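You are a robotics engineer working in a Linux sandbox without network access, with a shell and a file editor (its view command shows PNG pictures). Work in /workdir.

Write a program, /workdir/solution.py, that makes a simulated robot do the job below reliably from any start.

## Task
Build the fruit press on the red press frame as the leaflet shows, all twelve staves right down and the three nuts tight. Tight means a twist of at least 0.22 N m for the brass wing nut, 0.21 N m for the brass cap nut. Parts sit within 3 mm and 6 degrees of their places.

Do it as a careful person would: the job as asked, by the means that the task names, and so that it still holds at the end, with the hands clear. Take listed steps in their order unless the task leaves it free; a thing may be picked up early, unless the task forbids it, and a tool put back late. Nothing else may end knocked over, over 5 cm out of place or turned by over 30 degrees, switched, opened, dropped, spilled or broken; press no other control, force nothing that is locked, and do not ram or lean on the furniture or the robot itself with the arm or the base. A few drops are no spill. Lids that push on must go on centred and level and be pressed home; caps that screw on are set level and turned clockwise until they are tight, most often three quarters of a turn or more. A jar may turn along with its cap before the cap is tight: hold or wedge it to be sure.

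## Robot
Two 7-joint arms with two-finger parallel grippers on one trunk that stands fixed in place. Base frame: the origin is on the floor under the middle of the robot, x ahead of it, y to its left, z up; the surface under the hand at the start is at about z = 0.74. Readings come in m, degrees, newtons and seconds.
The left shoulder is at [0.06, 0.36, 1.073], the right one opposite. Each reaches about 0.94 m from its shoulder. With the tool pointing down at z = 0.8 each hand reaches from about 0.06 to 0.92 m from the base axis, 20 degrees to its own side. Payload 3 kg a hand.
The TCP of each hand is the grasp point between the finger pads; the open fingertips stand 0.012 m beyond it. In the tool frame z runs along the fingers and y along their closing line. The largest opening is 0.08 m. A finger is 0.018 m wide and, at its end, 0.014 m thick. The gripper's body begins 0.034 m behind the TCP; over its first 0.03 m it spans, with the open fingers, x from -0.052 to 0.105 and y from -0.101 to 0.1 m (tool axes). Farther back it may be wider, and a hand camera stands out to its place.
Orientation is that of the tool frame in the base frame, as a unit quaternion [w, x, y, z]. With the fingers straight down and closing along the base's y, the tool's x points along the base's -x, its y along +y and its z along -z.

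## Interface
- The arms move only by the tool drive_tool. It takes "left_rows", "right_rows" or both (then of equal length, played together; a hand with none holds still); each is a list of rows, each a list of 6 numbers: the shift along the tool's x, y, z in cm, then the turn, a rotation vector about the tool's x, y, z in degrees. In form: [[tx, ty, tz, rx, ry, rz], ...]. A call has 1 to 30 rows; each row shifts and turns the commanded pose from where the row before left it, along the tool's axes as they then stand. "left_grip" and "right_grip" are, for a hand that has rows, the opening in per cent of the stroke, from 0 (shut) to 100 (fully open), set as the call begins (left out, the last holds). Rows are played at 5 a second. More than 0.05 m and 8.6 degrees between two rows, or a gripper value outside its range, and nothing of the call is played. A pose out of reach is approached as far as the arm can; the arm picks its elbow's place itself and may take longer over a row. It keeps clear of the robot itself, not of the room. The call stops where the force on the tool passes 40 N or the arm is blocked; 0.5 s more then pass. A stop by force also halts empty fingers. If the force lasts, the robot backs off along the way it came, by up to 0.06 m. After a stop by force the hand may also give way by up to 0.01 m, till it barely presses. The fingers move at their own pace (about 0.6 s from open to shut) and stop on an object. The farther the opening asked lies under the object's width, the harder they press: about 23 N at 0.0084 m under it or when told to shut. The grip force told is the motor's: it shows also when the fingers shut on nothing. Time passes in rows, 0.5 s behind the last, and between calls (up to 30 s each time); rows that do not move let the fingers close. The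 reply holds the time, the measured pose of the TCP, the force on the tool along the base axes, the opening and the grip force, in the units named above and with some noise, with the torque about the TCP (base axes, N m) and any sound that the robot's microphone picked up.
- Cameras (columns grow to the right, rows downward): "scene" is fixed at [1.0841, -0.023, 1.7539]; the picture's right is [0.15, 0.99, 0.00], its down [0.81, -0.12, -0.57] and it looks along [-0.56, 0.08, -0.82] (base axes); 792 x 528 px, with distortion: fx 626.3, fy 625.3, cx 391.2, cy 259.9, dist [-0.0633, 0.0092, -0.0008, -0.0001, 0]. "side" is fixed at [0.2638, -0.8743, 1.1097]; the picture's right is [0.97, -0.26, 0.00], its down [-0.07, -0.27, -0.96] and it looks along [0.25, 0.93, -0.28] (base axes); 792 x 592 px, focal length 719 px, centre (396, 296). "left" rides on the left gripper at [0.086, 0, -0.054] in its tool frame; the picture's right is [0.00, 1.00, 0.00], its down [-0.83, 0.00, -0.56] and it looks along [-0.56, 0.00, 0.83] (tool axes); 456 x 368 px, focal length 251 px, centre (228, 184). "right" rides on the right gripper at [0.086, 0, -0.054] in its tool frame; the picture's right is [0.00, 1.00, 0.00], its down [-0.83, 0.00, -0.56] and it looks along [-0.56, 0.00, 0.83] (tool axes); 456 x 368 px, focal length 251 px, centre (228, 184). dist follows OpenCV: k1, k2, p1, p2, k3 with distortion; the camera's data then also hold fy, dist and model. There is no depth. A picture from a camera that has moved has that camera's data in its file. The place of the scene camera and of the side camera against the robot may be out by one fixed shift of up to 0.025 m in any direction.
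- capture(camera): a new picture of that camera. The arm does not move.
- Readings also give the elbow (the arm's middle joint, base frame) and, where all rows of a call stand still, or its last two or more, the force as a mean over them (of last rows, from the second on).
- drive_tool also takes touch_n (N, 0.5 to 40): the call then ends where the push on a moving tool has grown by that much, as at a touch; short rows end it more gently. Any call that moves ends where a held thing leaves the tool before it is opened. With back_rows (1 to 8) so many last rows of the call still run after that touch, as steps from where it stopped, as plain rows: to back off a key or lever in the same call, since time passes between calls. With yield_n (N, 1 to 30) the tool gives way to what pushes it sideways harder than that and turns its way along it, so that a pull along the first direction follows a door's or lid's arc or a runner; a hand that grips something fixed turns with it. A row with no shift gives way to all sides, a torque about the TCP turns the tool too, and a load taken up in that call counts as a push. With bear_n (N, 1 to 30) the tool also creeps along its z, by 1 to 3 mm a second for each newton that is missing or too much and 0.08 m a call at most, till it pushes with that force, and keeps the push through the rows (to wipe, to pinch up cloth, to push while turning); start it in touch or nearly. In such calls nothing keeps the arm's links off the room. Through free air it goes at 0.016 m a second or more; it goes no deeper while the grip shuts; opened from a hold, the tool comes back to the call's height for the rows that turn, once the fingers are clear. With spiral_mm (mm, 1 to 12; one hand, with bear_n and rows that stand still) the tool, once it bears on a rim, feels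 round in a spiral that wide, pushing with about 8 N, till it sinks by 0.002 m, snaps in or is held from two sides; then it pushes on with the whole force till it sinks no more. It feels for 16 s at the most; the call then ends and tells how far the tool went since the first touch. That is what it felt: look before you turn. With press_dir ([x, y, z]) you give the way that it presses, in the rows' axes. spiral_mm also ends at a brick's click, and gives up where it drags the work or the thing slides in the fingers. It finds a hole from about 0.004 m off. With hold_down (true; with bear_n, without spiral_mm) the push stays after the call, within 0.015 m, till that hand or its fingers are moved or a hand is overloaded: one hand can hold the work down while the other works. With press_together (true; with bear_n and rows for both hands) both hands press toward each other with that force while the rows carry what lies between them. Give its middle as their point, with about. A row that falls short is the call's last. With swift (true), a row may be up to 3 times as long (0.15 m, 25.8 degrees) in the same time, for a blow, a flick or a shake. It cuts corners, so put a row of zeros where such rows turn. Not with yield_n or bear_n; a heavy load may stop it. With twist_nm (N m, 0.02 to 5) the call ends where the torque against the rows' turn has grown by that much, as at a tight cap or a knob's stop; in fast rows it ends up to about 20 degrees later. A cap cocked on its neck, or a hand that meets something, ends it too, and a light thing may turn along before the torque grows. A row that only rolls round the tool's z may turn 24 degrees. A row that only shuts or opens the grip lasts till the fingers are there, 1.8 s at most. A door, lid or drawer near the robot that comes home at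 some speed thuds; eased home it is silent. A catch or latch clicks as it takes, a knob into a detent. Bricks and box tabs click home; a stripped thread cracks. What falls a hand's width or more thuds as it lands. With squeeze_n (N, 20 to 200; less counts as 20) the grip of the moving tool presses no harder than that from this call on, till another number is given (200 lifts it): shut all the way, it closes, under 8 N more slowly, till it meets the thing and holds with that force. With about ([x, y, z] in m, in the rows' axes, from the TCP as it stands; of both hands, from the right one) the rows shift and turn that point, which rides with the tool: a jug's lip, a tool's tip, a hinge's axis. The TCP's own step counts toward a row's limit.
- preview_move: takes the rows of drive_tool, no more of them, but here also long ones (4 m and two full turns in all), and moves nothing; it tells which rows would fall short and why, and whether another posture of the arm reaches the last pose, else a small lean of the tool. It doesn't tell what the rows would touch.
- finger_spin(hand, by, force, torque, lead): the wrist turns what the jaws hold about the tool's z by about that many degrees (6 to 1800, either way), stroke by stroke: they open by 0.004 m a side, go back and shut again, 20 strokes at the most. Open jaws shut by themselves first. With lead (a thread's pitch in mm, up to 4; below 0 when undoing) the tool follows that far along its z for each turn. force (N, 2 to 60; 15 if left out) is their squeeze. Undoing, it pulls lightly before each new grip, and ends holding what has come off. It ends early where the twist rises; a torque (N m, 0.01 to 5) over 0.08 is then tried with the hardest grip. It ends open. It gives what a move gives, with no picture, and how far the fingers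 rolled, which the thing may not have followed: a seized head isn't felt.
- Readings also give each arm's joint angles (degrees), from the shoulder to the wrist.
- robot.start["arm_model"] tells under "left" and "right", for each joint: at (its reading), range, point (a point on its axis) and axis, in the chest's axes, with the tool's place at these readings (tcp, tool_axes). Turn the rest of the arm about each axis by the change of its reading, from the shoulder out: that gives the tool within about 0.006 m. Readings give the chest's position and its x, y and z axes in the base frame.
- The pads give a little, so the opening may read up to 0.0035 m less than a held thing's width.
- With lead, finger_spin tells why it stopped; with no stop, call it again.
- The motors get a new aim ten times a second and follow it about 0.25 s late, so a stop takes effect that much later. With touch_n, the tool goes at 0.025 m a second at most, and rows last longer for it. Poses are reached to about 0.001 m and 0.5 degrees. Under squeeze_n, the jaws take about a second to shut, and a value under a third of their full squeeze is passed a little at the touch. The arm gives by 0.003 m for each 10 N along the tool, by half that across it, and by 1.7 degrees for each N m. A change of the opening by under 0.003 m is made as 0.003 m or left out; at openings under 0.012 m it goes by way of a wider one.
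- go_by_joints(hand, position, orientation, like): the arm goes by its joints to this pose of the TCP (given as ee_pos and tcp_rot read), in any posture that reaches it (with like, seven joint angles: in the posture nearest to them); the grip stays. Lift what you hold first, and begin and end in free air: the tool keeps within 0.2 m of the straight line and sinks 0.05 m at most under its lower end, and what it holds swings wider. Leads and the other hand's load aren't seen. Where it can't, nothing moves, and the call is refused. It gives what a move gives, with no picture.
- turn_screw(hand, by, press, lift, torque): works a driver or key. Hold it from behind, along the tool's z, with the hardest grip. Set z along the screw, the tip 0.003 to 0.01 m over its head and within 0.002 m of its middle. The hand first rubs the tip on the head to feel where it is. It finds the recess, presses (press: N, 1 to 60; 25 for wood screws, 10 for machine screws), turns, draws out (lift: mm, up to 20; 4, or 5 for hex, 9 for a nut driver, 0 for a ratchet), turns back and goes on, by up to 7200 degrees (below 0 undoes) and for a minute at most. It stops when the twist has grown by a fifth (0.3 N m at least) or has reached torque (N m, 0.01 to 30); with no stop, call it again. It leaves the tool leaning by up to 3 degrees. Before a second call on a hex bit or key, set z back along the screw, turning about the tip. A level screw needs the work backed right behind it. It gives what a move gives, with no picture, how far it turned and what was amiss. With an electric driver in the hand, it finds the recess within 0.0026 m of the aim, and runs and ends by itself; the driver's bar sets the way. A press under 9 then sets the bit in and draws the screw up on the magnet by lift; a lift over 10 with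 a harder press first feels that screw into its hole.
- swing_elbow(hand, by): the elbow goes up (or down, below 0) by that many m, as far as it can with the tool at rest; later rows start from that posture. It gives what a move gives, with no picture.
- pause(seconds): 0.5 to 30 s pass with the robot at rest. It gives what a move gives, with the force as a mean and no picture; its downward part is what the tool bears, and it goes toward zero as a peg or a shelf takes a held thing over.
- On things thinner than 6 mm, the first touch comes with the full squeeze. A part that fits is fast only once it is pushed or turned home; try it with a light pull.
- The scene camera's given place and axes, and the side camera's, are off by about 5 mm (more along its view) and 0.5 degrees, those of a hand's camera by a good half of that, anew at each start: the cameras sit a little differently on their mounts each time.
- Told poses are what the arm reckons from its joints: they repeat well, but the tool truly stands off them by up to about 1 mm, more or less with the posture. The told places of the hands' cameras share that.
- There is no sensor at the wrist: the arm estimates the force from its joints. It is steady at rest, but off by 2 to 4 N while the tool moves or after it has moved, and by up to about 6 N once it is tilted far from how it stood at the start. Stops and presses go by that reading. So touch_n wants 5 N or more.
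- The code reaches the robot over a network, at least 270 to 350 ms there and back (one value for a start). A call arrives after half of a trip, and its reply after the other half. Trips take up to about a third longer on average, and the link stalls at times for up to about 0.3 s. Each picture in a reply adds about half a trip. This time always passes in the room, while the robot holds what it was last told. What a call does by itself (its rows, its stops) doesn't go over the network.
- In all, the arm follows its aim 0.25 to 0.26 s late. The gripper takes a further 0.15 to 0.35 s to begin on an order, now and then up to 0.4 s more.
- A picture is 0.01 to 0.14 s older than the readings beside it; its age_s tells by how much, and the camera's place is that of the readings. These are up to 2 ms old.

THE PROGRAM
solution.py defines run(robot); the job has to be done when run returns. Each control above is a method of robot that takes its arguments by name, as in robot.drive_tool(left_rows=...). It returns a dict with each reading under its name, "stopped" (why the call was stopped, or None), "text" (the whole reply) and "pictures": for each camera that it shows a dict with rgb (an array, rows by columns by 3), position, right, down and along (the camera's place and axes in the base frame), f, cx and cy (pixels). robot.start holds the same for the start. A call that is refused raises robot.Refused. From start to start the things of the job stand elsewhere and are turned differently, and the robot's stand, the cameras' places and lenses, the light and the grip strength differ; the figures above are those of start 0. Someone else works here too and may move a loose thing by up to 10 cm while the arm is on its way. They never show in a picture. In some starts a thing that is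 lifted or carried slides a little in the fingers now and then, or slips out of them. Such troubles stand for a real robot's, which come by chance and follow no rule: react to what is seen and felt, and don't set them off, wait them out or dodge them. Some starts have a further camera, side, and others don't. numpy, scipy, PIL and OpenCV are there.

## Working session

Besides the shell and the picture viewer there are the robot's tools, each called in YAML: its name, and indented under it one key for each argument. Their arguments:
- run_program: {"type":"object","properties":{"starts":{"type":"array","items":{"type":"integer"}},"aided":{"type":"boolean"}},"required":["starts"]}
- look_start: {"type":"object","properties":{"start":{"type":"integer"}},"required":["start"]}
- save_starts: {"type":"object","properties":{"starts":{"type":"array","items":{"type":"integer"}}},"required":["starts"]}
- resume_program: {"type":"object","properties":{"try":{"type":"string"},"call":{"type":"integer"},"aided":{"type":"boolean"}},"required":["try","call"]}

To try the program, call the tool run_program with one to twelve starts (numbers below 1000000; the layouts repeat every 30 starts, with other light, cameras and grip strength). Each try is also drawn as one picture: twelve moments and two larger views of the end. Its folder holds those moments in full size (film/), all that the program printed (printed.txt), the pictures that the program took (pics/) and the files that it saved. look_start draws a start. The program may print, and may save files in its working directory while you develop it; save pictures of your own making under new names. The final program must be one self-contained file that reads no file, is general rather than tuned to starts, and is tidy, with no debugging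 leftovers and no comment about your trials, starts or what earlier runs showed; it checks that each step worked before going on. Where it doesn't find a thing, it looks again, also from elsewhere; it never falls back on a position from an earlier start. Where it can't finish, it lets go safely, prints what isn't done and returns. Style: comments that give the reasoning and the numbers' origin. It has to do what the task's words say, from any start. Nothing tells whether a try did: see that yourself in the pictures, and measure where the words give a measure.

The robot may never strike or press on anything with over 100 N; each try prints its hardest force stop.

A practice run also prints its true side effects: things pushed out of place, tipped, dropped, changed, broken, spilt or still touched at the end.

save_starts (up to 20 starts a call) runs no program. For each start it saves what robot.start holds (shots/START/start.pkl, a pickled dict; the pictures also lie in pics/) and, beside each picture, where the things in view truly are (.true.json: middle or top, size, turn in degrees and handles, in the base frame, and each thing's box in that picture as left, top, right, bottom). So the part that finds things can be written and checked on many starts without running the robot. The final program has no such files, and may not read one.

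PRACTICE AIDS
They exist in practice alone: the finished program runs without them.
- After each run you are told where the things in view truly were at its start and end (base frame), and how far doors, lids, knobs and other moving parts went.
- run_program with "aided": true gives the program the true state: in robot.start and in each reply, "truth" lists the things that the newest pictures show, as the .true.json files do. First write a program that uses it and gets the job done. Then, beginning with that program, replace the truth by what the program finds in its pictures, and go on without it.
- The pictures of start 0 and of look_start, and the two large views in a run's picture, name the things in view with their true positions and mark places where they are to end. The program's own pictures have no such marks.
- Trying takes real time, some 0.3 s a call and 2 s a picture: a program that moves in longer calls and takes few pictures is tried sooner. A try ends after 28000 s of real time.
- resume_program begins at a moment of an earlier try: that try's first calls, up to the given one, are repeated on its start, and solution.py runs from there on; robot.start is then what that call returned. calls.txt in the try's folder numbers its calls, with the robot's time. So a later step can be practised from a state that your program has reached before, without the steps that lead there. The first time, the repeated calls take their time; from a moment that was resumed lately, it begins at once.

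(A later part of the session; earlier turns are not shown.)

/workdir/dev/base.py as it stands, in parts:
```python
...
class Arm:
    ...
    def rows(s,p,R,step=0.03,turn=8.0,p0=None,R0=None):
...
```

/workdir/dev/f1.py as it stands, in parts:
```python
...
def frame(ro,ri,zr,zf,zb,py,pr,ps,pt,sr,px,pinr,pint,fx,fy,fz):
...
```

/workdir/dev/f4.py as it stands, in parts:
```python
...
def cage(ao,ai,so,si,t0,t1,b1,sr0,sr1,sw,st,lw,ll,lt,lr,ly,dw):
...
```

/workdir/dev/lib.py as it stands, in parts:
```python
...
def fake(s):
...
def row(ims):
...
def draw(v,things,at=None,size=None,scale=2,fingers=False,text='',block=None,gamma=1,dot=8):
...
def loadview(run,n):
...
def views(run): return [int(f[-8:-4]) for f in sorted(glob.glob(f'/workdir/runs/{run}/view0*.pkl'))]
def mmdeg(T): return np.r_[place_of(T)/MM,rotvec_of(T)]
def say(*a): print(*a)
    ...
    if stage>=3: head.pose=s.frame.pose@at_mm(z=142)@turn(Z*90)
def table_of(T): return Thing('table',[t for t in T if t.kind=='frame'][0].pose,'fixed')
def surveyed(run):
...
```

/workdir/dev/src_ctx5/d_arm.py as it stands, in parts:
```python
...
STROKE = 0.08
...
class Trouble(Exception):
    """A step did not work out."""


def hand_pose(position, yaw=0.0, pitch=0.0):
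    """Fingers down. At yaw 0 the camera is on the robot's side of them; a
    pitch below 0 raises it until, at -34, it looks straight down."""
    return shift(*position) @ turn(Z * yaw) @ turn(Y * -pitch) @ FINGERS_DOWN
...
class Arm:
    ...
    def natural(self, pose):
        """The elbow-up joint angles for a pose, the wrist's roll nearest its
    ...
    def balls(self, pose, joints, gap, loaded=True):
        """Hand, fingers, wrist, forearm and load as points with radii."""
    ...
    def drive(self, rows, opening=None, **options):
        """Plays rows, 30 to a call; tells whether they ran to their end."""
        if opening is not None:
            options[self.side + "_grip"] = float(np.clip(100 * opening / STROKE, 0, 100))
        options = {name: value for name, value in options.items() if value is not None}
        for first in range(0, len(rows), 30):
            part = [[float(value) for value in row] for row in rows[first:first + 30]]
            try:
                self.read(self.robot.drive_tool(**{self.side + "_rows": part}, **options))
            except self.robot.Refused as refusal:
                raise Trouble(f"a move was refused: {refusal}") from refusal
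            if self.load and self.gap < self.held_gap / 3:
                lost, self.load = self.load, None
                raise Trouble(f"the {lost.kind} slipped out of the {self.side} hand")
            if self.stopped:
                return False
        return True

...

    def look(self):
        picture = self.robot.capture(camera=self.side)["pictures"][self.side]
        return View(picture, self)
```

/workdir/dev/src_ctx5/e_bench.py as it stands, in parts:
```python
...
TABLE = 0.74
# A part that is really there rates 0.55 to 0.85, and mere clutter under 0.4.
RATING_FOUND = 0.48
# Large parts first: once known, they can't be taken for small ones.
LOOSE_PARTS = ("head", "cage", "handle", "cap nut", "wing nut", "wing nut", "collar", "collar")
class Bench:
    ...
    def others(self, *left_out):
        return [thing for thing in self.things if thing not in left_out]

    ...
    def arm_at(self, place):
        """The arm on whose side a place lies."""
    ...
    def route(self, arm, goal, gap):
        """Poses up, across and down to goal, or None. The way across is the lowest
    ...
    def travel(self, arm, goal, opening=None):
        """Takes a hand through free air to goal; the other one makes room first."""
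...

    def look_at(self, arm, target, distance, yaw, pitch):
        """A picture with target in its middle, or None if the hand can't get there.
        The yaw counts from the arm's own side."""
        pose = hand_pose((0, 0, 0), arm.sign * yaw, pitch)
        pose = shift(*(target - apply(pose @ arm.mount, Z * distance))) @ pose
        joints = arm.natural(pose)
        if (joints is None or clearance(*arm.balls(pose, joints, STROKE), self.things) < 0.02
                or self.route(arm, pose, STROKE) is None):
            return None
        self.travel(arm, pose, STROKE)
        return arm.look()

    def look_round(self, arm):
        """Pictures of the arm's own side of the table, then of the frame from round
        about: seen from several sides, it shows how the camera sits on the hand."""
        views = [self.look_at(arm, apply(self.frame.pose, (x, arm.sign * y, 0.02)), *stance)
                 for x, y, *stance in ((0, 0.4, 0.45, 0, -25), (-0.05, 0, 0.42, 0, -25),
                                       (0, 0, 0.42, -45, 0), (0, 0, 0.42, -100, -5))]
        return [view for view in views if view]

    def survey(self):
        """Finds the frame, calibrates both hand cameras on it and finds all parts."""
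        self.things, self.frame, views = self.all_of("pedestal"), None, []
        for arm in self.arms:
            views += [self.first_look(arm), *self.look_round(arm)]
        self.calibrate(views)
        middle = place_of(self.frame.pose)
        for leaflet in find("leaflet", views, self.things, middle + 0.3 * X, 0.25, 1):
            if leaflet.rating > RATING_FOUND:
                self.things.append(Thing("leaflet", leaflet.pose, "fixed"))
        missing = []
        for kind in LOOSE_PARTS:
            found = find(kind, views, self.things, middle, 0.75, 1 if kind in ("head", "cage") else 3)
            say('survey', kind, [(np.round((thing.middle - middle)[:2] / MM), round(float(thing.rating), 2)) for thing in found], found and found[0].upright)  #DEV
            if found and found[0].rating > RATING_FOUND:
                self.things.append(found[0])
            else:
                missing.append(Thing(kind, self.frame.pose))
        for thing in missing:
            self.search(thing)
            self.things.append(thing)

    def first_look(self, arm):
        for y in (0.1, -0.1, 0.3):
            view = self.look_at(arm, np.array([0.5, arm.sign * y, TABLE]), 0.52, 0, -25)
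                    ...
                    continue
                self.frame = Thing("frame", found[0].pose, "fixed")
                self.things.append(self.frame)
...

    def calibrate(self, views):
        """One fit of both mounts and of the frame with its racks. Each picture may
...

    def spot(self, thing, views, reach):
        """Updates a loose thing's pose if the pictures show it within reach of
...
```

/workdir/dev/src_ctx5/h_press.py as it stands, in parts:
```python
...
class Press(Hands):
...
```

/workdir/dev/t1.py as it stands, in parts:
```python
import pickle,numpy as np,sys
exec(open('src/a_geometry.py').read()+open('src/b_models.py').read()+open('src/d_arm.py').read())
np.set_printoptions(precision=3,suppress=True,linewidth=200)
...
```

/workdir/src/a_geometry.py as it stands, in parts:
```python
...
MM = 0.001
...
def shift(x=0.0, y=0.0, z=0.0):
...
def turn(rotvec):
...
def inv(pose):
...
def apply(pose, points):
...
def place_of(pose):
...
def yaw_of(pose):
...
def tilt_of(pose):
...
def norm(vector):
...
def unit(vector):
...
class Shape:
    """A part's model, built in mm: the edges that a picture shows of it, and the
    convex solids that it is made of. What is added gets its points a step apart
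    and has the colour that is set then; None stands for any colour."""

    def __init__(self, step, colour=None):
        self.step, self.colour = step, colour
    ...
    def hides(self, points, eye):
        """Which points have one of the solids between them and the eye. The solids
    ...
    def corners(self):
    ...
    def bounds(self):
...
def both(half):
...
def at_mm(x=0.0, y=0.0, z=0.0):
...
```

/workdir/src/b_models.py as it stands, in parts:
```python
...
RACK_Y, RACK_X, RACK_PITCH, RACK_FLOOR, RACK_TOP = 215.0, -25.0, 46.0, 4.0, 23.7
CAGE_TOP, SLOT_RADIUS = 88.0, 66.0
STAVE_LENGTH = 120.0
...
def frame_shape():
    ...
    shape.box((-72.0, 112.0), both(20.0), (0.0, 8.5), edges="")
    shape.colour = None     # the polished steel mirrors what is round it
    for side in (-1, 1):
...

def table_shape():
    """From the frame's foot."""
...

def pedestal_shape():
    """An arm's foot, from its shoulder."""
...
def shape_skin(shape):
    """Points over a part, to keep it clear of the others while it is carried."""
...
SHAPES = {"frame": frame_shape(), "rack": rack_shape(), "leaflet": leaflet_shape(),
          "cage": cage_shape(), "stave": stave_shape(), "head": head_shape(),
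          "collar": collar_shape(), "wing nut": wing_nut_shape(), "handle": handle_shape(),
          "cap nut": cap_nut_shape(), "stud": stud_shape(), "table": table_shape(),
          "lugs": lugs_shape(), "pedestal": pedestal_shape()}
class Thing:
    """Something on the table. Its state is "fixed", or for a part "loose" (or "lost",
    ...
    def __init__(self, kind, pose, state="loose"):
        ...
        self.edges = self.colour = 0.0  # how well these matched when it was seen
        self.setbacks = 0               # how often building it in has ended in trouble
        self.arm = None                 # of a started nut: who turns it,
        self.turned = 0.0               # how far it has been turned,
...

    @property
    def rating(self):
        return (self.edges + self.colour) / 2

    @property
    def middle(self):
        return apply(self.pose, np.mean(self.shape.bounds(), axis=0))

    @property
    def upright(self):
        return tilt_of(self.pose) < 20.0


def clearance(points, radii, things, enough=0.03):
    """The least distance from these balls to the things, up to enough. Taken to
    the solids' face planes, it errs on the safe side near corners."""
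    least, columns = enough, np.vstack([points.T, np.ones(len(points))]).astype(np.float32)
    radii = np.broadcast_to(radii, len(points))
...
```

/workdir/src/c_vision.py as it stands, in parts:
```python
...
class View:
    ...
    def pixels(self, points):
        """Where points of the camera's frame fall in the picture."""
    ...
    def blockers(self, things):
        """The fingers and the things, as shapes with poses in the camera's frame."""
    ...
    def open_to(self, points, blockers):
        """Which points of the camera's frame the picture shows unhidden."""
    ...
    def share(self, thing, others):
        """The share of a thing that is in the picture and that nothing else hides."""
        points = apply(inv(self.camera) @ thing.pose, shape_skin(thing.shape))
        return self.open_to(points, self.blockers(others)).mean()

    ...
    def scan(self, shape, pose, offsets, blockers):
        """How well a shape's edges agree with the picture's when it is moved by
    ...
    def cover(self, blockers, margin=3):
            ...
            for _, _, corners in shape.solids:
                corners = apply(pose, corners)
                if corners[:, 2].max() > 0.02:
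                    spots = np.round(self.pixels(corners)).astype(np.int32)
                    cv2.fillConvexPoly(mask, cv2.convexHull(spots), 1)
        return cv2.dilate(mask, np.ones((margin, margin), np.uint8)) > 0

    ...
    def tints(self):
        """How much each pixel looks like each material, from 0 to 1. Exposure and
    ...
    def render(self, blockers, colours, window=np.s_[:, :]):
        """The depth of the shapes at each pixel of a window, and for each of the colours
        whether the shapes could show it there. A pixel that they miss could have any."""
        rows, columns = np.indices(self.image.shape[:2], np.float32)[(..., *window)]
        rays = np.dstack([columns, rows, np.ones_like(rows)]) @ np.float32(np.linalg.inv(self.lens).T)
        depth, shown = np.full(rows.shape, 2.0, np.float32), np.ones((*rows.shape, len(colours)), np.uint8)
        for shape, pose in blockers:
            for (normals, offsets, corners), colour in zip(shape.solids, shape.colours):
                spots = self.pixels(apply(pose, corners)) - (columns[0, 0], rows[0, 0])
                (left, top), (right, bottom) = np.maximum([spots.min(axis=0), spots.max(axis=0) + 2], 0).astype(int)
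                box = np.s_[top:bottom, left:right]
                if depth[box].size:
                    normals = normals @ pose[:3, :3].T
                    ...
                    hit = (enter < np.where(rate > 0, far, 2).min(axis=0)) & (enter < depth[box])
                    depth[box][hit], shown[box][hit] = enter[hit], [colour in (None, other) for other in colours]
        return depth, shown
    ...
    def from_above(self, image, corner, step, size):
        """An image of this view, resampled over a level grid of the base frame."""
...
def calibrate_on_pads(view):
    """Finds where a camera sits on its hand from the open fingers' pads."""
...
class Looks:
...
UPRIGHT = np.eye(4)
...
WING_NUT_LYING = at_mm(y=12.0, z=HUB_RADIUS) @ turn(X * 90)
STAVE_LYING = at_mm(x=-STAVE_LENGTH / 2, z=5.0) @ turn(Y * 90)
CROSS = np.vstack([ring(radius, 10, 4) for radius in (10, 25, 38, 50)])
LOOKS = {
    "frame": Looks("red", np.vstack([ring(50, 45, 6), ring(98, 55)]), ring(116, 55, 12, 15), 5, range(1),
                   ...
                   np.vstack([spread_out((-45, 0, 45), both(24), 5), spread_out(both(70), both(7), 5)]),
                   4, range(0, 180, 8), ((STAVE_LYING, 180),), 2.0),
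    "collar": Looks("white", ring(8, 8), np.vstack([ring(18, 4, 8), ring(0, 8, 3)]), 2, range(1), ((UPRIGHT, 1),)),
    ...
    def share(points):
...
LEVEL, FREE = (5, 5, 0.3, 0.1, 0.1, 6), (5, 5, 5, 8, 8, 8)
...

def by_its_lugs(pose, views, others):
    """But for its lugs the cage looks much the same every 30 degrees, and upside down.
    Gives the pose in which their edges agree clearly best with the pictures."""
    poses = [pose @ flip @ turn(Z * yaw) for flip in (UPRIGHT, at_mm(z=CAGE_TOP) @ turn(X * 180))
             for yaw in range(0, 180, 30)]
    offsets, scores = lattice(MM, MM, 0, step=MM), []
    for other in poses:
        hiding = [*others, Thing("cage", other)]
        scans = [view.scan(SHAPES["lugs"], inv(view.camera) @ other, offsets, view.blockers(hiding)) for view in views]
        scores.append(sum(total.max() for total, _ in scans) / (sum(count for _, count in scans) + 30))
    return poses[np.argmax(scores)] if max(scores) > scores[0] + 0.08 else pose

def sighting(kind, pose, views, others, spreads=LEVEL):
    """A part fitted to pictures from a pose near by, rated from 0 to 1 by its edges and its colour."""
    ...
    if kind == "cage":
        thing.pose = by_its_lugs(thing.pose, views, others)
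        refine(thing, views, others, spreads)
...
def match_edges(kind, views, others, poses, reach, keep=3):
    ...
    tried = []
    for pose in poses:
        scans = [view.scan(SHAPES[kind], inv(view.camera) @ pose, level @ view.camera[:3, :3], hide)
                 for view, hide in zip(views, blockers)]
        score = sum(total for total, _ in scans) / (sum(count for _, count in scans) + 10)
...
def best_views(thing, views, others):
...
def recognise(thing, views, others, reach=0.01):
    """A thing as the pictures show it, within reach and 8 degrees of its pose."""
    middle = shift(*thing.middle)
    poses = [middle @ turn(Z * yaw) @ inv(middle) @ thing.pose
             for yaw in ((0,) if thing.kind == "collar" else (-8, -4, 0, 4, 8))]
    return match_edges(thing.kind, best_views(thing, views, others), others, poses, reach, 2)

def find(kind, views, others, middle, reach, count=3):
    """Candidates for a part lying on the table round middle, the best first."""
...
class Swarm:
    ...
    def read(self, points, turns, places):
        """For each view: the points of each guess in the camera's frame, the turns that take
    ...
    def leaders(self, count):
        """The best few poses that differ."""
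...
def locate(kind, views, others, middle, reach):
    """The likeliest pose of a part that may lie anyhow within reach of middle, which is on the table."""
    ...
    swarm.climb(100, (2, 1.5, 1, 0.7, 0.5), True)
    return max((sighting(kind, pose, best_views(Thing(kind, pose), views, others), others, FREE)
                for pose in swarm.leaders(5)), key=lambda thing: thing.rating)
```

```bash
cd /workdir; cat > dev/t17.py <<'E'
"""ratings at hover/inspect views with the present code; also with the thing taken 25 mm off (false)"""
exec(open('/workdir/dev/lib.py').read())
import re,collections
res=collections.defaultdict(list)
for run in sys.argv[1:]:
    for l in open(f'/workdir/runs/{run}/say.txt'):
        m=re.match(r'\[(\d+) \d+s\] (spot|inspect) ([a-z ]+?) \[',l)
        if not m or open(f'/workdir/runs/{run}/say.txt').read().count(f'[{m[1]} ')>4: continue
        n=int(m[1]);kind=m[3]
        if n not in views(run): continue
        v,T=loadview(run,n);t=min((t for t in T if t.kind==kind),key=lambda t:norm(t.middle-place_of(v.tool)),default=None)
        O=[o for o in T if o is not t]+[table_of(T)]
        if v.share(t,O)<.3: continue
        r=recognise(t,[v],O)
        g=Thing(kind,shift(0,.04 if kind!='stave' else .0)@t.pose@shift(.023*(kind=='stave')));f=recognise(g,[v],O+[t])
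        res[m[2],kind].append((r.edges,r.colour,f.edges,f.colour))
for k,x in sorted(res.items()):
    x=np.array(x);print(k,len(x),'edges',np.percentile(x[:,0],[0,20,50]),'colour',np.percentile(x[:,1],[0,20,50]),'rating',x[:,:2].mean(1).min().round(2),'false',x[:,2:].max(0))
E
export OMP_NUM_THREADS=1; (python dev/t17.py 025_start31 025_start38 025_start39 022_start100 > /tmp/o1 2>&1 &  python dev/t17.py 025_start45 025_start52 025_start57 021_start100 > /tmp/o2 2>&1; wait); cat /tmp/o1; echo; cat /tmp/o2
cat > /tmp/a.py <<'E'
exec(open('/workdir/dev/lib.py').read())
s,V=surveyed('025_start57');T=s.things;tab=table_of(T);t=T[-1];O=s.others(t)+[tab]
f=locate(t.kind,V,O,place_of(tab.pose),.8);print((f.middle-place_of(tab.pose))*1000)
cv2.imwrite('v/s.png',row([draw(v,[f],f.middle,(130,110),2,block=O+[f],dot=5) for v in best_views(f,V,O)]))
E
python /tmp/a.py
```

```text
('inspect', 'cage') 3 edges [0.796 0.806 0.82 ] colour [0.688 0.7   0.718] rating 0.75 false [0.223 0.034]
('inspect', 'cap nut') 5 edges [0.611 0.67  0.697] colour [0.832 0.835 0.879] rating 0.72 false [0.331 0.   ]
('inspect', 'collar') 2 edges [0.731 0.733 0.737] colour [0.504 0.52  0.544] rating 0.62 false [0.271 0.   ]
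('inspect', 'handle') 1 edges [0.795 0.795 0.795] colour [0.74 0.74 0.74] rating 0.77 false [0.333 0.001]
('inspect', 'head') 2 edges [0.805 0.815 0.83 ] colour [0.818 0.819 0.822] rating 0.81 false [0.517 0.196]
('inspect', 'stave') 35 edges [0.66  0.734 0.767] colour [0.61  0.729 0.816] rating 0.65 false [0.402 0.139]
('inspect', 'wing nut') 4 edges [0.403 0.41  0.451] colour [0.16  0.162 0.192] rating 0.28 false [0.19  0.018]
('spot', 'cage') 3 edges [0.8   0.811 0.828] colour [0.786 0.799 0.819] rating 0.79 false [0.183 0.098]
('spot', 'cap nut') 1 edges [0.778 0.778 0.778] colour [0.869 0.869 0.869] rating 0.82 false [0.111 0.   ]
('spot', 'collar') 22 edges [0.697 0.74  0.752] colour [0.    0.386 0.659] rating 0.36 false [0.348 0.006]
('spot', 'handle') 1 edges [0.652 0.652 0.652] colour [0.691 0.691 0.691] rating 0.67 false [0.203 0.14 ]
('spot', 'head') 2 edges [0.86  0.862 0.865] colour [0.908 0.91  0.913] rating 0.88 false [0.399 0.055]
('spot', 'stave') 38 edges [0.683 0.763 0.798] colour [0.62  0.872 0.906] rating 0.69 false [0.368 0.   ]
('spot', 'wing nut') 6 edges [0.705 0.717 0.761] colour [0.64  0.843 0.845] rating 0.67 false [0.281 0.   ]

('inspect', 'cage') 4 edges [0.77  0.777 0.797] colour [0.654 0.668 0.7  ] rating 0.72 false [0.262 0.058]
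('inspect', 'collar') 3 edges [0.733 0.738 0.745] colour [0.415 0.443 0.485] rating 0.58 false [0.262 0.   ]
('inspect', 'head') 2 edges [0.791 0.805 0.825] colour [0.823 0.823 0.824] rating 0.81 false [0.485 0.175]
('inspect', 'stave') 36 edges [0.665 0.712 0.747] colour [0.642 0.719 0.822] rating 0.68 false [0.459 0.166]
('spot', 'cage') 5 edges [0.728 0.777 0.806] colour [0.791 0.798 0.802] rating 0.76 false [0.211 0.153]
('spot', 'collar') 9 edges [0.697 0.707 0.748] colour [0.279 0.333 0.595] rating 0.5 false [0.342 0.218]
('spot', 'head') 3 edges [0.817 0.836 0.865] colour [0.911 0.911 0.912] rating 0.86 false [0.344 0.052]
('spot', 'stave') 41 edges [0.297 0.732 0.789] colour [0.313 0.797 0.895] rating 0.31 false [0.392 0.301]
('spot', 'wing nut') 6 edges [0.447 0.583 0.601] colour [0.562 0.812 0.862] rating 0.5 false [0.176 0.046]
[-249.8    597.029    9.624]
```

View /workdir/v/s.png

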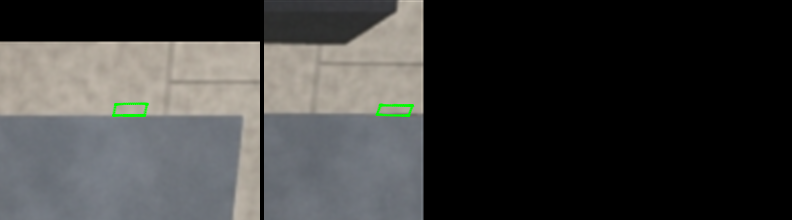

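```bash
cd /workdir; python - <<'E'
p='src/b_models.py';s=open(p).read()
a=s.index('def table_shape');b=s.index('def pedestal_shape')
s=s[:a]+'''def surround_shape():
    """Whatever shows beyond the table's top, from the frame's foot, and 20 mm of that top."""
    shape = Shape(8.0)
    for x, y in (((-2000, -240), both(2000)), ((430, 2000), both(2000)), (both(500), (700, 2000)), (both(500), (-2000, -700))):
        shape.box(x, y, (-1.0, 0.0), edges="")
    return shape


'''+s[b:]
s=s.replace('"table": table_shape()','"surround": surround_shape()')
s=s.replace("        self.setbacks = 0               # how often building it in has ended in trouble\n","")
s=s.replace('''    @property
    def upright(self):
        return tilt_of(self.pose) < 20.0
''','''    @property
    def skin(self):
        return apply(self.pose, shape_skin(self.shape))

    @property
    def upright(self):
        return tilt_of(self.pose) < 20.0

    @property
    def on_its_side(self):
        """Whether it is a wing nut that lies on its hub, rolled onto a wing or not."""
        return self.kind == "wing nut" and abs(self.pose[2, 1]) > 0.88 and abs(self.pose[2, 2]) < 0.2

    def upended(self):
        """Its pose upside down in the same place."""
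        return self.pose @ shift(z=self.shape.bounds()[1][2]) @ turn(X * 180)
''')
open(p,'w').write(s)

p='src/c_vision.py';s=open(p).read()
s=s.replace('''        whether the shapes could show it there. A pixel that they miss could have any."""''','''        whether the shapes could show it there."""''')
s=s.replace("np.ones((*rows.shape, len(colours)), np.uint8)","np.zeros((*rows.shape, len(colours)), np.uint8)")
s=s.replace('''                spots = self.pixels(apply(pose, corners)) - (columns[0, 0], rows[0, 0])
                (left, top), (right, bottom) = np.maximum([spots.min(axis=0), spots.max(axis=0) + 2], 0).astype(int)
                box = np.s_[top:bottom, left:right]
                if depth[box].size:''','''                corners = apply(pose, corners)
                spots, ahead = self.pixels(corners) - (columns[0, 0], rows[0, 0]), corners[:, 2] > 0.01
                (left, top), (right, bottom) = np.maximum([spots.min(axis=0), spots.max(axis=0) + 2], 0).astype(int)
                box = np.s_[top:bottom, left:right] if ahead.all() else np.s_[:, :]
                if ahead.any() and depth[box].size:''')
s=s.replace('''        points = apply(inv(self.camera) @ thing.pose, shape_skin(thing.shape))
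        return self.open_to(points, self.blockers(others)).mean()''','''        return self.open_to(apply(inv(self.camera), thing.skin), self.blockers(others)).mean()''')
s=s.replace('''def by_its_lugs(pose, views, others):''','''def by_its_lugs(cage, views, others):''')
s=s.replace('''    poses = [pose @ flip @ turn(Z * yaw) for flip in (UPRIGHT, at_mm(z=CAGE_TOP) @ turn(X * 180))
             for yaw in range(0, 180, 30)]
''','''    poses = [pose @ turn(Z * yaw) for pose in (cage.pose, cage.upended()) for yaw in range(0, 180, 30)]
''')
s=s.replace('''    for other in poses:
        hiding = [*others, Thing("cage", other)]
        scans = [view.scan(SHAPES["lugs"], inv(view.camera) @ other, offsets''','''    for pose in poses:
        hiding = [*others, Thing("cage", pose)]
        scans = [view.scan(SHAPES["lugs"], inv(view.camera) @ pose, offsets''')
s=s.replace("if max(scores) > scores[0] + 0.08 else pose","if max(scores) > scores[0] + 0.08 else cage.pose")
s=s.replace("by_its_lugs(thing.pose, views","by_its_lugs(thing, views")
s=s.replace('''    poses = [middle @ turn(Z * yaw) @ inv(middle) @ thing.pose
             for yaw in ((0,) if thing.kind == "collar" else (-8, -4, 0, 4, 8))]
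''','''    poses = [middle @ turn(Z * yaw) @ inv(middle) @ thing.pose @ turn(Z * roll)
             for roll in ((0, -17, 17) if thing.on_its_side else (0,)) for yaw in (-8, -4, 0, 4, 8)]
''')
s=s.replace('''    return max((sighting(kind, pose, best_views(Thing(kind, pose), views, others), others, FREE)
                for pose in swarm.leaders(5)), key=lambda thing: thing.rating)
''','''    poses = swarm.leaders(5)
    if kind == "cap nut":   # its outline is much the same either way up
        poses += [Thing(kind, pose).upended() for pose in poses]
    return max((sighting(kind, pose, best_views(Thing(kind, pose), views, others), others, FREE) for pose in poses),
               key=lambda thing: thing.rating)
''')
s=s.replace('''STAVE_LYING = at_mm(x=-STAVE_LENGTH / 2, z=5.0) @ turn(Y * 90)
''','''STAVE_LYING = at_mm(x=-STAVE_LENGTH / 2, z=5.0) @ turn(Y * 90)
STAVE_ON_EDGE = at_mm(z=8.0) @ STAVE_LYING @ turn(Z * 90)
''')
s=s.replace("((STAVE_LYING, 180),)","((STAVE_LYING, 180), (STAVE_ON_EDGE, 180))")
open(p,'w').write(s)

p='src/d_arm.py';s=open(p).read()
s=s.replace('''    """A step did not work out."""
''','''    """A step did not work out."""


class Stuck(Trouble):
    """There is no way to go on with a part as things stand."""
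''')
s=s.replace('''                lost, self.load = self.load, None
''','''                lost, self.load = self.load, None
                lost.state = "lost"
''')
open(p,'w').write(s)

p='src/e_bench.py';s=open(p).read()
s=s.replace('''# A part that is really there rates 0.55 to 0.85, and mere clutter under 0.4.
RATING_FOUND = 0.48
''','''# A part that is really there rates 0.55 to 0.9, and mere clutter under 0.4.
RATING_FOUND = 0.48
REVERSIBLE = ("stave", "collar", "handle")      # these are the same either way up
''')
s=s.replace('''        return [thing for thing in self.things if thing not in left_out]''','''        """The things whose places are known, but for these."""
        return [thing for thing in self.things if thing not in left_out and thing.state != "lost"]''')
a=s.index('    def look_at(');b=s.index('    def look_round(')
s=s[:a]+'''    def look_at(self, arm, target, distance, yaw, pitch):
        """A picture with target in its middle, or None if the hand can't get there."""
        pose = arm.viewpoint(target, distance, yaw, pitch)
        joints = arm.natural(pose)
        if joints is None:
            return None
        points, radii = arm.balls(pose, joints, STROKE)
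        if (min(clearance(points, radii, self.others()), (points[:, 2] - radii).min() - self.table) < 0.02
                or self.route(arm, pose, STROKE) is None):
            return None
        self.travel(arm, pose, STROKE)
        return arm.look()

    def look_closely(self, thing):
        """Up to four pictures of a thing, from different sides where little hides it."""
        distance, others, points = 0.2 + norm(np.ptp(thing.shape.bounds(), axis=0)), self.others(thing), thing.skin
        near, stances, views = self.arm_at(thing.middle), [], []
        for arm, yaw, pitch, further in itertools.product(self.arms, range(-180, 180, 30), (-25, 0, 20), (0, 0.1)):
            eye = place_of(arm.viewpoint(thing.middle, distance + further, yaw, pitch) @ arm.mount)
            hidden = np.any([other.shape.hides(apply(inv(other.pose), points), apply(inv(other.pose), eye))
                             for other in others], axis=0)
            stances.append((hidden.mean() + 0.4 * (arm is not near) + 2 * further + abs(yaw + 45) / 900 + abs(pitch) / 200,
                            unit(eye - thing.middle), (arm, thing.middle, distance + further, yaw, pitch)))
        sides = []
        for price, side, stance in sorted(stances, key=lambda item: item[0]):
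            if len(views) < 4 and price < 1.1 and all(side @ other < 0.8 for other in sides):
                view = self.look_at(*stance)
                views, sides = views + [view] * bool(view), sides + [side] * bool(view)
        return views

'''+s[b:]
a=s.index('        missing = []\n');b=s.index('    def first_look(')
s=s[:a]+'''        for kind in LOOSE_PARTS:
            found = find(kind, views, self.others(), middle, 0.75, 1 if kind in ("head", "cage") else 3)
            say('survey', kind, [(np.round((thing.middle - middle)[:2] / MM), round(float(thing.rating), 2)) for thing in found], found and found[0].upright)  #DEV
            self.things.append(Thing(kind, self.frame.pose, "lost"))
            if found and found[0].rating > RATING_FOUND:
                self.adopt(self.things[-1], found[0])
        for thing in self.things:
            if thing.state == "lost":
                self.search(thing, views)

'''+s[b:]
a=s.index('                self.frame = Thing("frame", found[0].pose');b=s.index('    def calibrate(')
s=s[:a]+'''                self.add_frame(found[0].pose, view)
            return view
        raise Trouble("the press frame was not found")

    def add_frame(self, pose, view):
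        """The frame looks much the same from behind; the racks, which stand nearer
        to its spout's end, tell its front."""
        def racks(frame):
            return [Thing("rack", frame @ at_mm(RACK_X, side * RACK_Y), "fixed") for side in (1, -1)]

        def rating(frame):
            return sum(sighting("rack", rack.pose, [view], [Thing("frame", frame)]).rating for rack in racks(frame))

        self.frame = Thing("frame", max(pose, pose @ turn(Z * 180), key=rating), "fixed")
        say('front', round(rating(self.frame.pose), 2), round(rating(self.frame.pose @ turn(Z * 180)), 2), round(yaw_of(self.frame.pose)))  #DEV
        self.things.append(self.frame)
        for rack in racks(self.frame.pose):
            self.things += [rack, *(Thing("stave", rack.pose @ at_mm((k - 2.5) * RACK_PITCH, 0, RACK_FLOOR))
                                    for k in range(6))]

'''+s[b:]
a=s.index('    def spot(')
s=s[:a]+'''    def adopt(self, thing, seen):
        """Takes a sighting's pose for a thing's."""
        thing.pose, thing.state = seen.pose, "loose"
        if thing.kind in REVERSIBLE and tilt_of(thing.pose) > 90:
            thing.pose = thing.upended()
        if thing.on_its_side:       # the fingers level its wings as they shut
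            thing.pose = thing.pose @ turn(Z * -np.degrees(np.arctan2(*thing.pose[2, :2])))

    def spot(self, thing, views, reach):
        """Updates a loose thing's pose if the pictures show it where it was, or on
        the table within reach of that; tells whether they do."""
        others = self.others(thing)
        seen = [recognise(thing, views, others)]
        # A poor match may be only a part of the thing, or a nut that lies otherwise.
        if reach and (seen[0].rating < 0.65 or thing.kind == "wing nut"):
            seen += find(thing.kind, views, others, np.array([*thing.middle[:2], self.table]), reach, 2)
        best = max(seen, key=lambda candidate: candidate.rating)
        say('spot', thing.kind, [f'{c.edges:.2f}/{c.colour:.2f}' for c in seen], mmdeg(inv(thing.pose) @ best.pose))  #DEV
        if min(best.rating, best.edges) < RATING_FOUND:
            return False
        self.adopt(thing, best)
        return True

    def guess(self, kind, views, others, place, reach):
        """The best sighting of a part within reach of a place. One that rests on the
        table in a usual way is preferred, as the fit then had less freedom."""
        place = np.array([*place[:2], self.table])
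        anyhow = locate(kind, views, [*others, Thing("surround", self.frame.pose)], place, reach)
        return max([anyhow, *find(kind, views, others, place, reach, 2)],
                   key=lambda seen: seen.rating - 0.03 * (seen is anyhow))

    def search(self, thing, views=()):
        """Finds a thing that is not where it was, however it lies: in the pictures at
        hand, round its last place, all over the table, then low in under the tray."""
        thing.state, last, middle = "lost", np.array([*thing.middle[:2], self.table]), place_of(self.frame.pose)
        if views and self.follow_up(thing, views, middle, 0.8):
            return
        high, low = ((0.42, 0, -25), (0.45, -50, 0), (0.42, -110, -15)), ((0.38, 0, 25), (0.38, -60, 25), (0.38, -120, 25))
        rounds = [(last, high)] + [(middle + (x, y, 0), high) for y in (0.15, 0.5, -0.15, -0.5) for x in (-0.12, 0.18)]
        rounds += [(middle + (0, y, 0), low) for y in (0.02, -0.02) if thing.kind not in ("cage", "head")]
        for place, stances in rounds:
            arm = self.arms[int(place[1] < middle[1])] if stances is low else self.arm_at(place)
            views = [view for stance in stances if (view := self.look_at(arm, place, *stance))]
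            if views and self.follow_up(thing, views, place, 0.35):
                return
        raise Stuck(f"the {thing.kind} was not found")

    def follow_up(self, thing, views, place, reach):
        """Looks closely at the best few sightings of a lost thing, till one proves right."""
        others, wrong = self.others(thing), []
        for _ in range(3):
            rough = self.guess(thing.kind, views, others + wrong, place, reach)
            say('guess', thing.kind, (rough.middle - place_of(self.frame.pose)) / MM, f'tilt {tilt_of(rough.pose):.0f} {rough.edges:.2f}/{rough.colour:.2f}')  #DEV
            if rough.rating < 0.33:
                break
            self.adopt(thing, rough)
            try:
                close = self.look_closely(thing) + best_views(thing, views, others)[:1]
            finally:
                thing.state = "lost"
            seen = self.guess(thing.kind, close, others, rough.middle, 0.04 + norm(np.ptp(thing.shape.bounds(), axis=0)) / 2)
            say('close', len(close), (seen.middle - place_of(self.frame.pose)) / MM, f'tilt {tilt_of(seen.pose):.0f} {seen.edges:.2f}/{seen.colour:.2f}')  #DEV
            if min(seen.rating, seen.edges) > RATING_FOUND:
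                self.adopt(thing, seen)
                return True
            wrong.append(rough)
        return False

    def review(self):
        """Checks where all loose things are, as one may have fallen or been knocked or moved."""
        views = [view for arm in self.arms for view in self.look_round(arm)]
        for thing in self.things:
            if (thing.state == "loose" and sum(view.share(thing, self.others(thing)) for view in views) > 0.6
                    and not self.spot(thing, views, 0)):
                thing.state = "lost"
        for thing in sorted(self.things, key=lambda thing: -np.ptp(thing.shape.bounds())):
            if thing.state == "lost":
                with contextlib.suppress(Stuck):
                    self.search(thing, views)
'''
s=s.replace('''find("leaflet", views, self.things,''','''find("leaflet", views, self.others(),''')
open(p,'w').write(s)
p='src/d_arm.py';s=open(p).read()
s=s.replace('''    def look(self):''','''    def viewpoint(self, target, distance, yaw, pitch):
        """The hand's pose with target in the middle of its picture. The yaw counts from the arm's own side."""
        pose = hand_pose((0, 0, 0), self.sign * yaw, pitch)
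        return shift(*(target - apply(pose @ self.mount, Z * distance))) @ pose

    def look(self):''')
open(p,'w').write(s)
p='dev/lib.py';s=open(p).read()
s=s.replace("Thing('table',","Thing('surround',")
open(p,'w').write(s)
E
cat > /tmp/a.py <<'E'
exec(open('/workdir/dev/lib.py').read())
for d in sorted(glob.glob('runs/02[015]_*')):
    run=d[5:];n=views(run)[0];v,T=loadview(run,n);calibrate_on_pads(v);s=Press(fake(0))
    f=find("frame", [v], s.things, np.array([0.55, 0, TABLE]), 0.45, 1)[0];print(run,round(yaw_of(f.pose)),f'{f.edges:.2f} {f.colour:.2f}',end=' ');s.add_frame(f.pose,v)
E
python /tmp/a.py
```

```text
Traceback (most recent call last):
  File "/tmp/a.py", line 3, in <module>
    run=d[5:];n=views(run)[0];v,T=loadview(run,n);calibrate_on_pads(v);s=Press(fake(0))
                ~~~~~~~~~~^^^
IndexError: list index out of range
```

```bash
cd /workdir; sed -i "s/    run=d\[5:\];n=/    run=d[5:]\n    if not views(run): continue\n    n=/" /tmp/a.py; python /tmp/a.py
cat > /tmp/b.py <<'E'
exec(open('/workdir/dev/lib.py').read())
for run in ('025_start31','025_start32','025_start38','025_start39','025_start43','025_start45','025_start52','025_start57'):
    s,V=surveyed(run);out=[]
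    for v in V:
        g=np.clip(sum(v.tints.values()),0,1);F=s.frame.pose
        im=v.from_above((g<.3).astype('f4')+1,np.array([F[0,3]-.35,F[1,3]-.85,s.table]),.002,(450,850));out.append(im)
    o=np.array(out);m=(o>1.5).sum(0)/np.maximum((o>.5).sum(0),1)
    print(run,'near edge',np.argmax(np.median(m[300:550],0)>.5)*2-350,'right',np.argmax(np.median(m[:,100:200],1)>.5)*2-850,'left',850-np.argmax(np.median(m[::-1,100:200],1)>.5)*2)
E
python /tmp/b.py
```

```text
025_start31 near edge -298 right -650 left 850
025_start32 near edge -248 right -616 left 782
025_start38 near edge -248 right -694 left 850
025_start39 near edge -248 right -648 left 846
025_start43 near edge -248 right -692 left 698
025_start45 near edge -248 right -646 left 700
025_start52 near edge -248 right -644 left 850
025_start57 near edge -248 right -696 left 850Traceback (most recent call last):
  File "/tmp/a.py", line 6, in <module>
    f=find("frame", [v], s.things, np.array([0.55, 0, TABLE]), 0.45, 1)[0];print(run,round(yaw_of(f.pose)),f'{f.edges:.2f} {f.colour:.2f}',end=' ');s.add_frame(f.pose,v)
      ~~~~^^^^^^^^^^^^^^^^^^^^^^^^^^^^^^^^^^^^^^^^^^^^^^^^^^^^^^^^^^^^^
  File "/workdir/src/c_vision.py", line 403, in find
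    found.append(match_edges(kind, showing, others, poses, (looks.step + 5) * MM, 6 if kind == "cage" else 3))
                 ~~~~~~~~~~~^^^^^^^^^^^^^^^^^^^^^^^^^^^^^^^^^^^^^^^^^^^^^^^^^^^^^^^^^^^^^^^^^^^^^^^^^^^^^^^^^
  File "/workdir/src/c_vision.py", line 378, in match_edges
    found.append(sighting(kind, pose, views, others))
                 ~~~~~~~~^^^^^^^^^^^^^^^^^^^^^^^^^^^
  File "/workdir/src/c_vision.py", line 357, in sighting
    shared, joined = sum(view.overlap(thing, others) for view in views)
                     ~~~^^^^^^^^^^^^^^^^^^^^^^^^^^^^^^^^^^^^^^^^^^^^^^^
  File "/workdir/src/c_vision.py", line 357, in <genexpr>
    shared, joined = sum(view.overlap(thing, others) for view in views)
                         ~~~~~~~~~~~~^^^^^^^^^^^^^^^
  File "/workdir/src/c_vision.py", line 171, in overlap
    depth, tint, new = self.clues(thing.shape, others, window)
                       ~~~~~~~~~~^^^^^^^^^^^^^^^^^^^^^^^^^^^^^
  File "/workdir/src/c_vision.py", line 157, in clues
    colours = sorted(set(shape.colours))
TypeError: '<' not supported between instances of 'str' and 'NoneType'
```

```bash
cd /workdir; python - <<'E'
p='src/a_geometry.py';s=open(p).read()
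s=s.replace('''    and has the colour that is set then; None stands for any colour."""

    def __init__(self, step, colour=None):''','''    and has the colour that is set then; of several, the first is its main one."""

    MOTLEY = "white red wood black brass"

    def __init__(self, step, colour=MOTLEY):''')
open(p,'w').write(s)
p='src/b_models.py';s=open(p).read()
s=s.replace("shape.colour = None     #","shape.colour = Shape.MOTLEY     #")
open(p,'w').write(s)
p='src/c_vision.py';s=open(p).read()
s=s.replace("[colour in (None, other) for other in colours]","[other in colour for other in colours]")
s=s.replace("sorted(set(shape.colours))","sorted({colour.split()[0] for colour in shape.colours})")
open(p,'w').write(s)
E
python /tmp/a.py
```

```text
021_start100 0 0.68 0.93 front 1.63 1.3 0
025_start31 0 0.80 0.86 front 1.61 1.43 0
025_start32 -180 0.75 0.90 front 1.55 1.2 0
025_start38 0 0.85 0.92 front 1.6 1.34 0
025_start39 0 0.83 0.93 front 1.66 1.26 0
025_start43 0 0.83 0.95 front 1.66 1.31 0
025_start45 0 0.78 0.94 front 1.69 1.31 0
025_start52 0 0.86 0.94 front 1.62 1.26 0
025_start57 0 0.76 0.94 front 1.7 1.3 0
```

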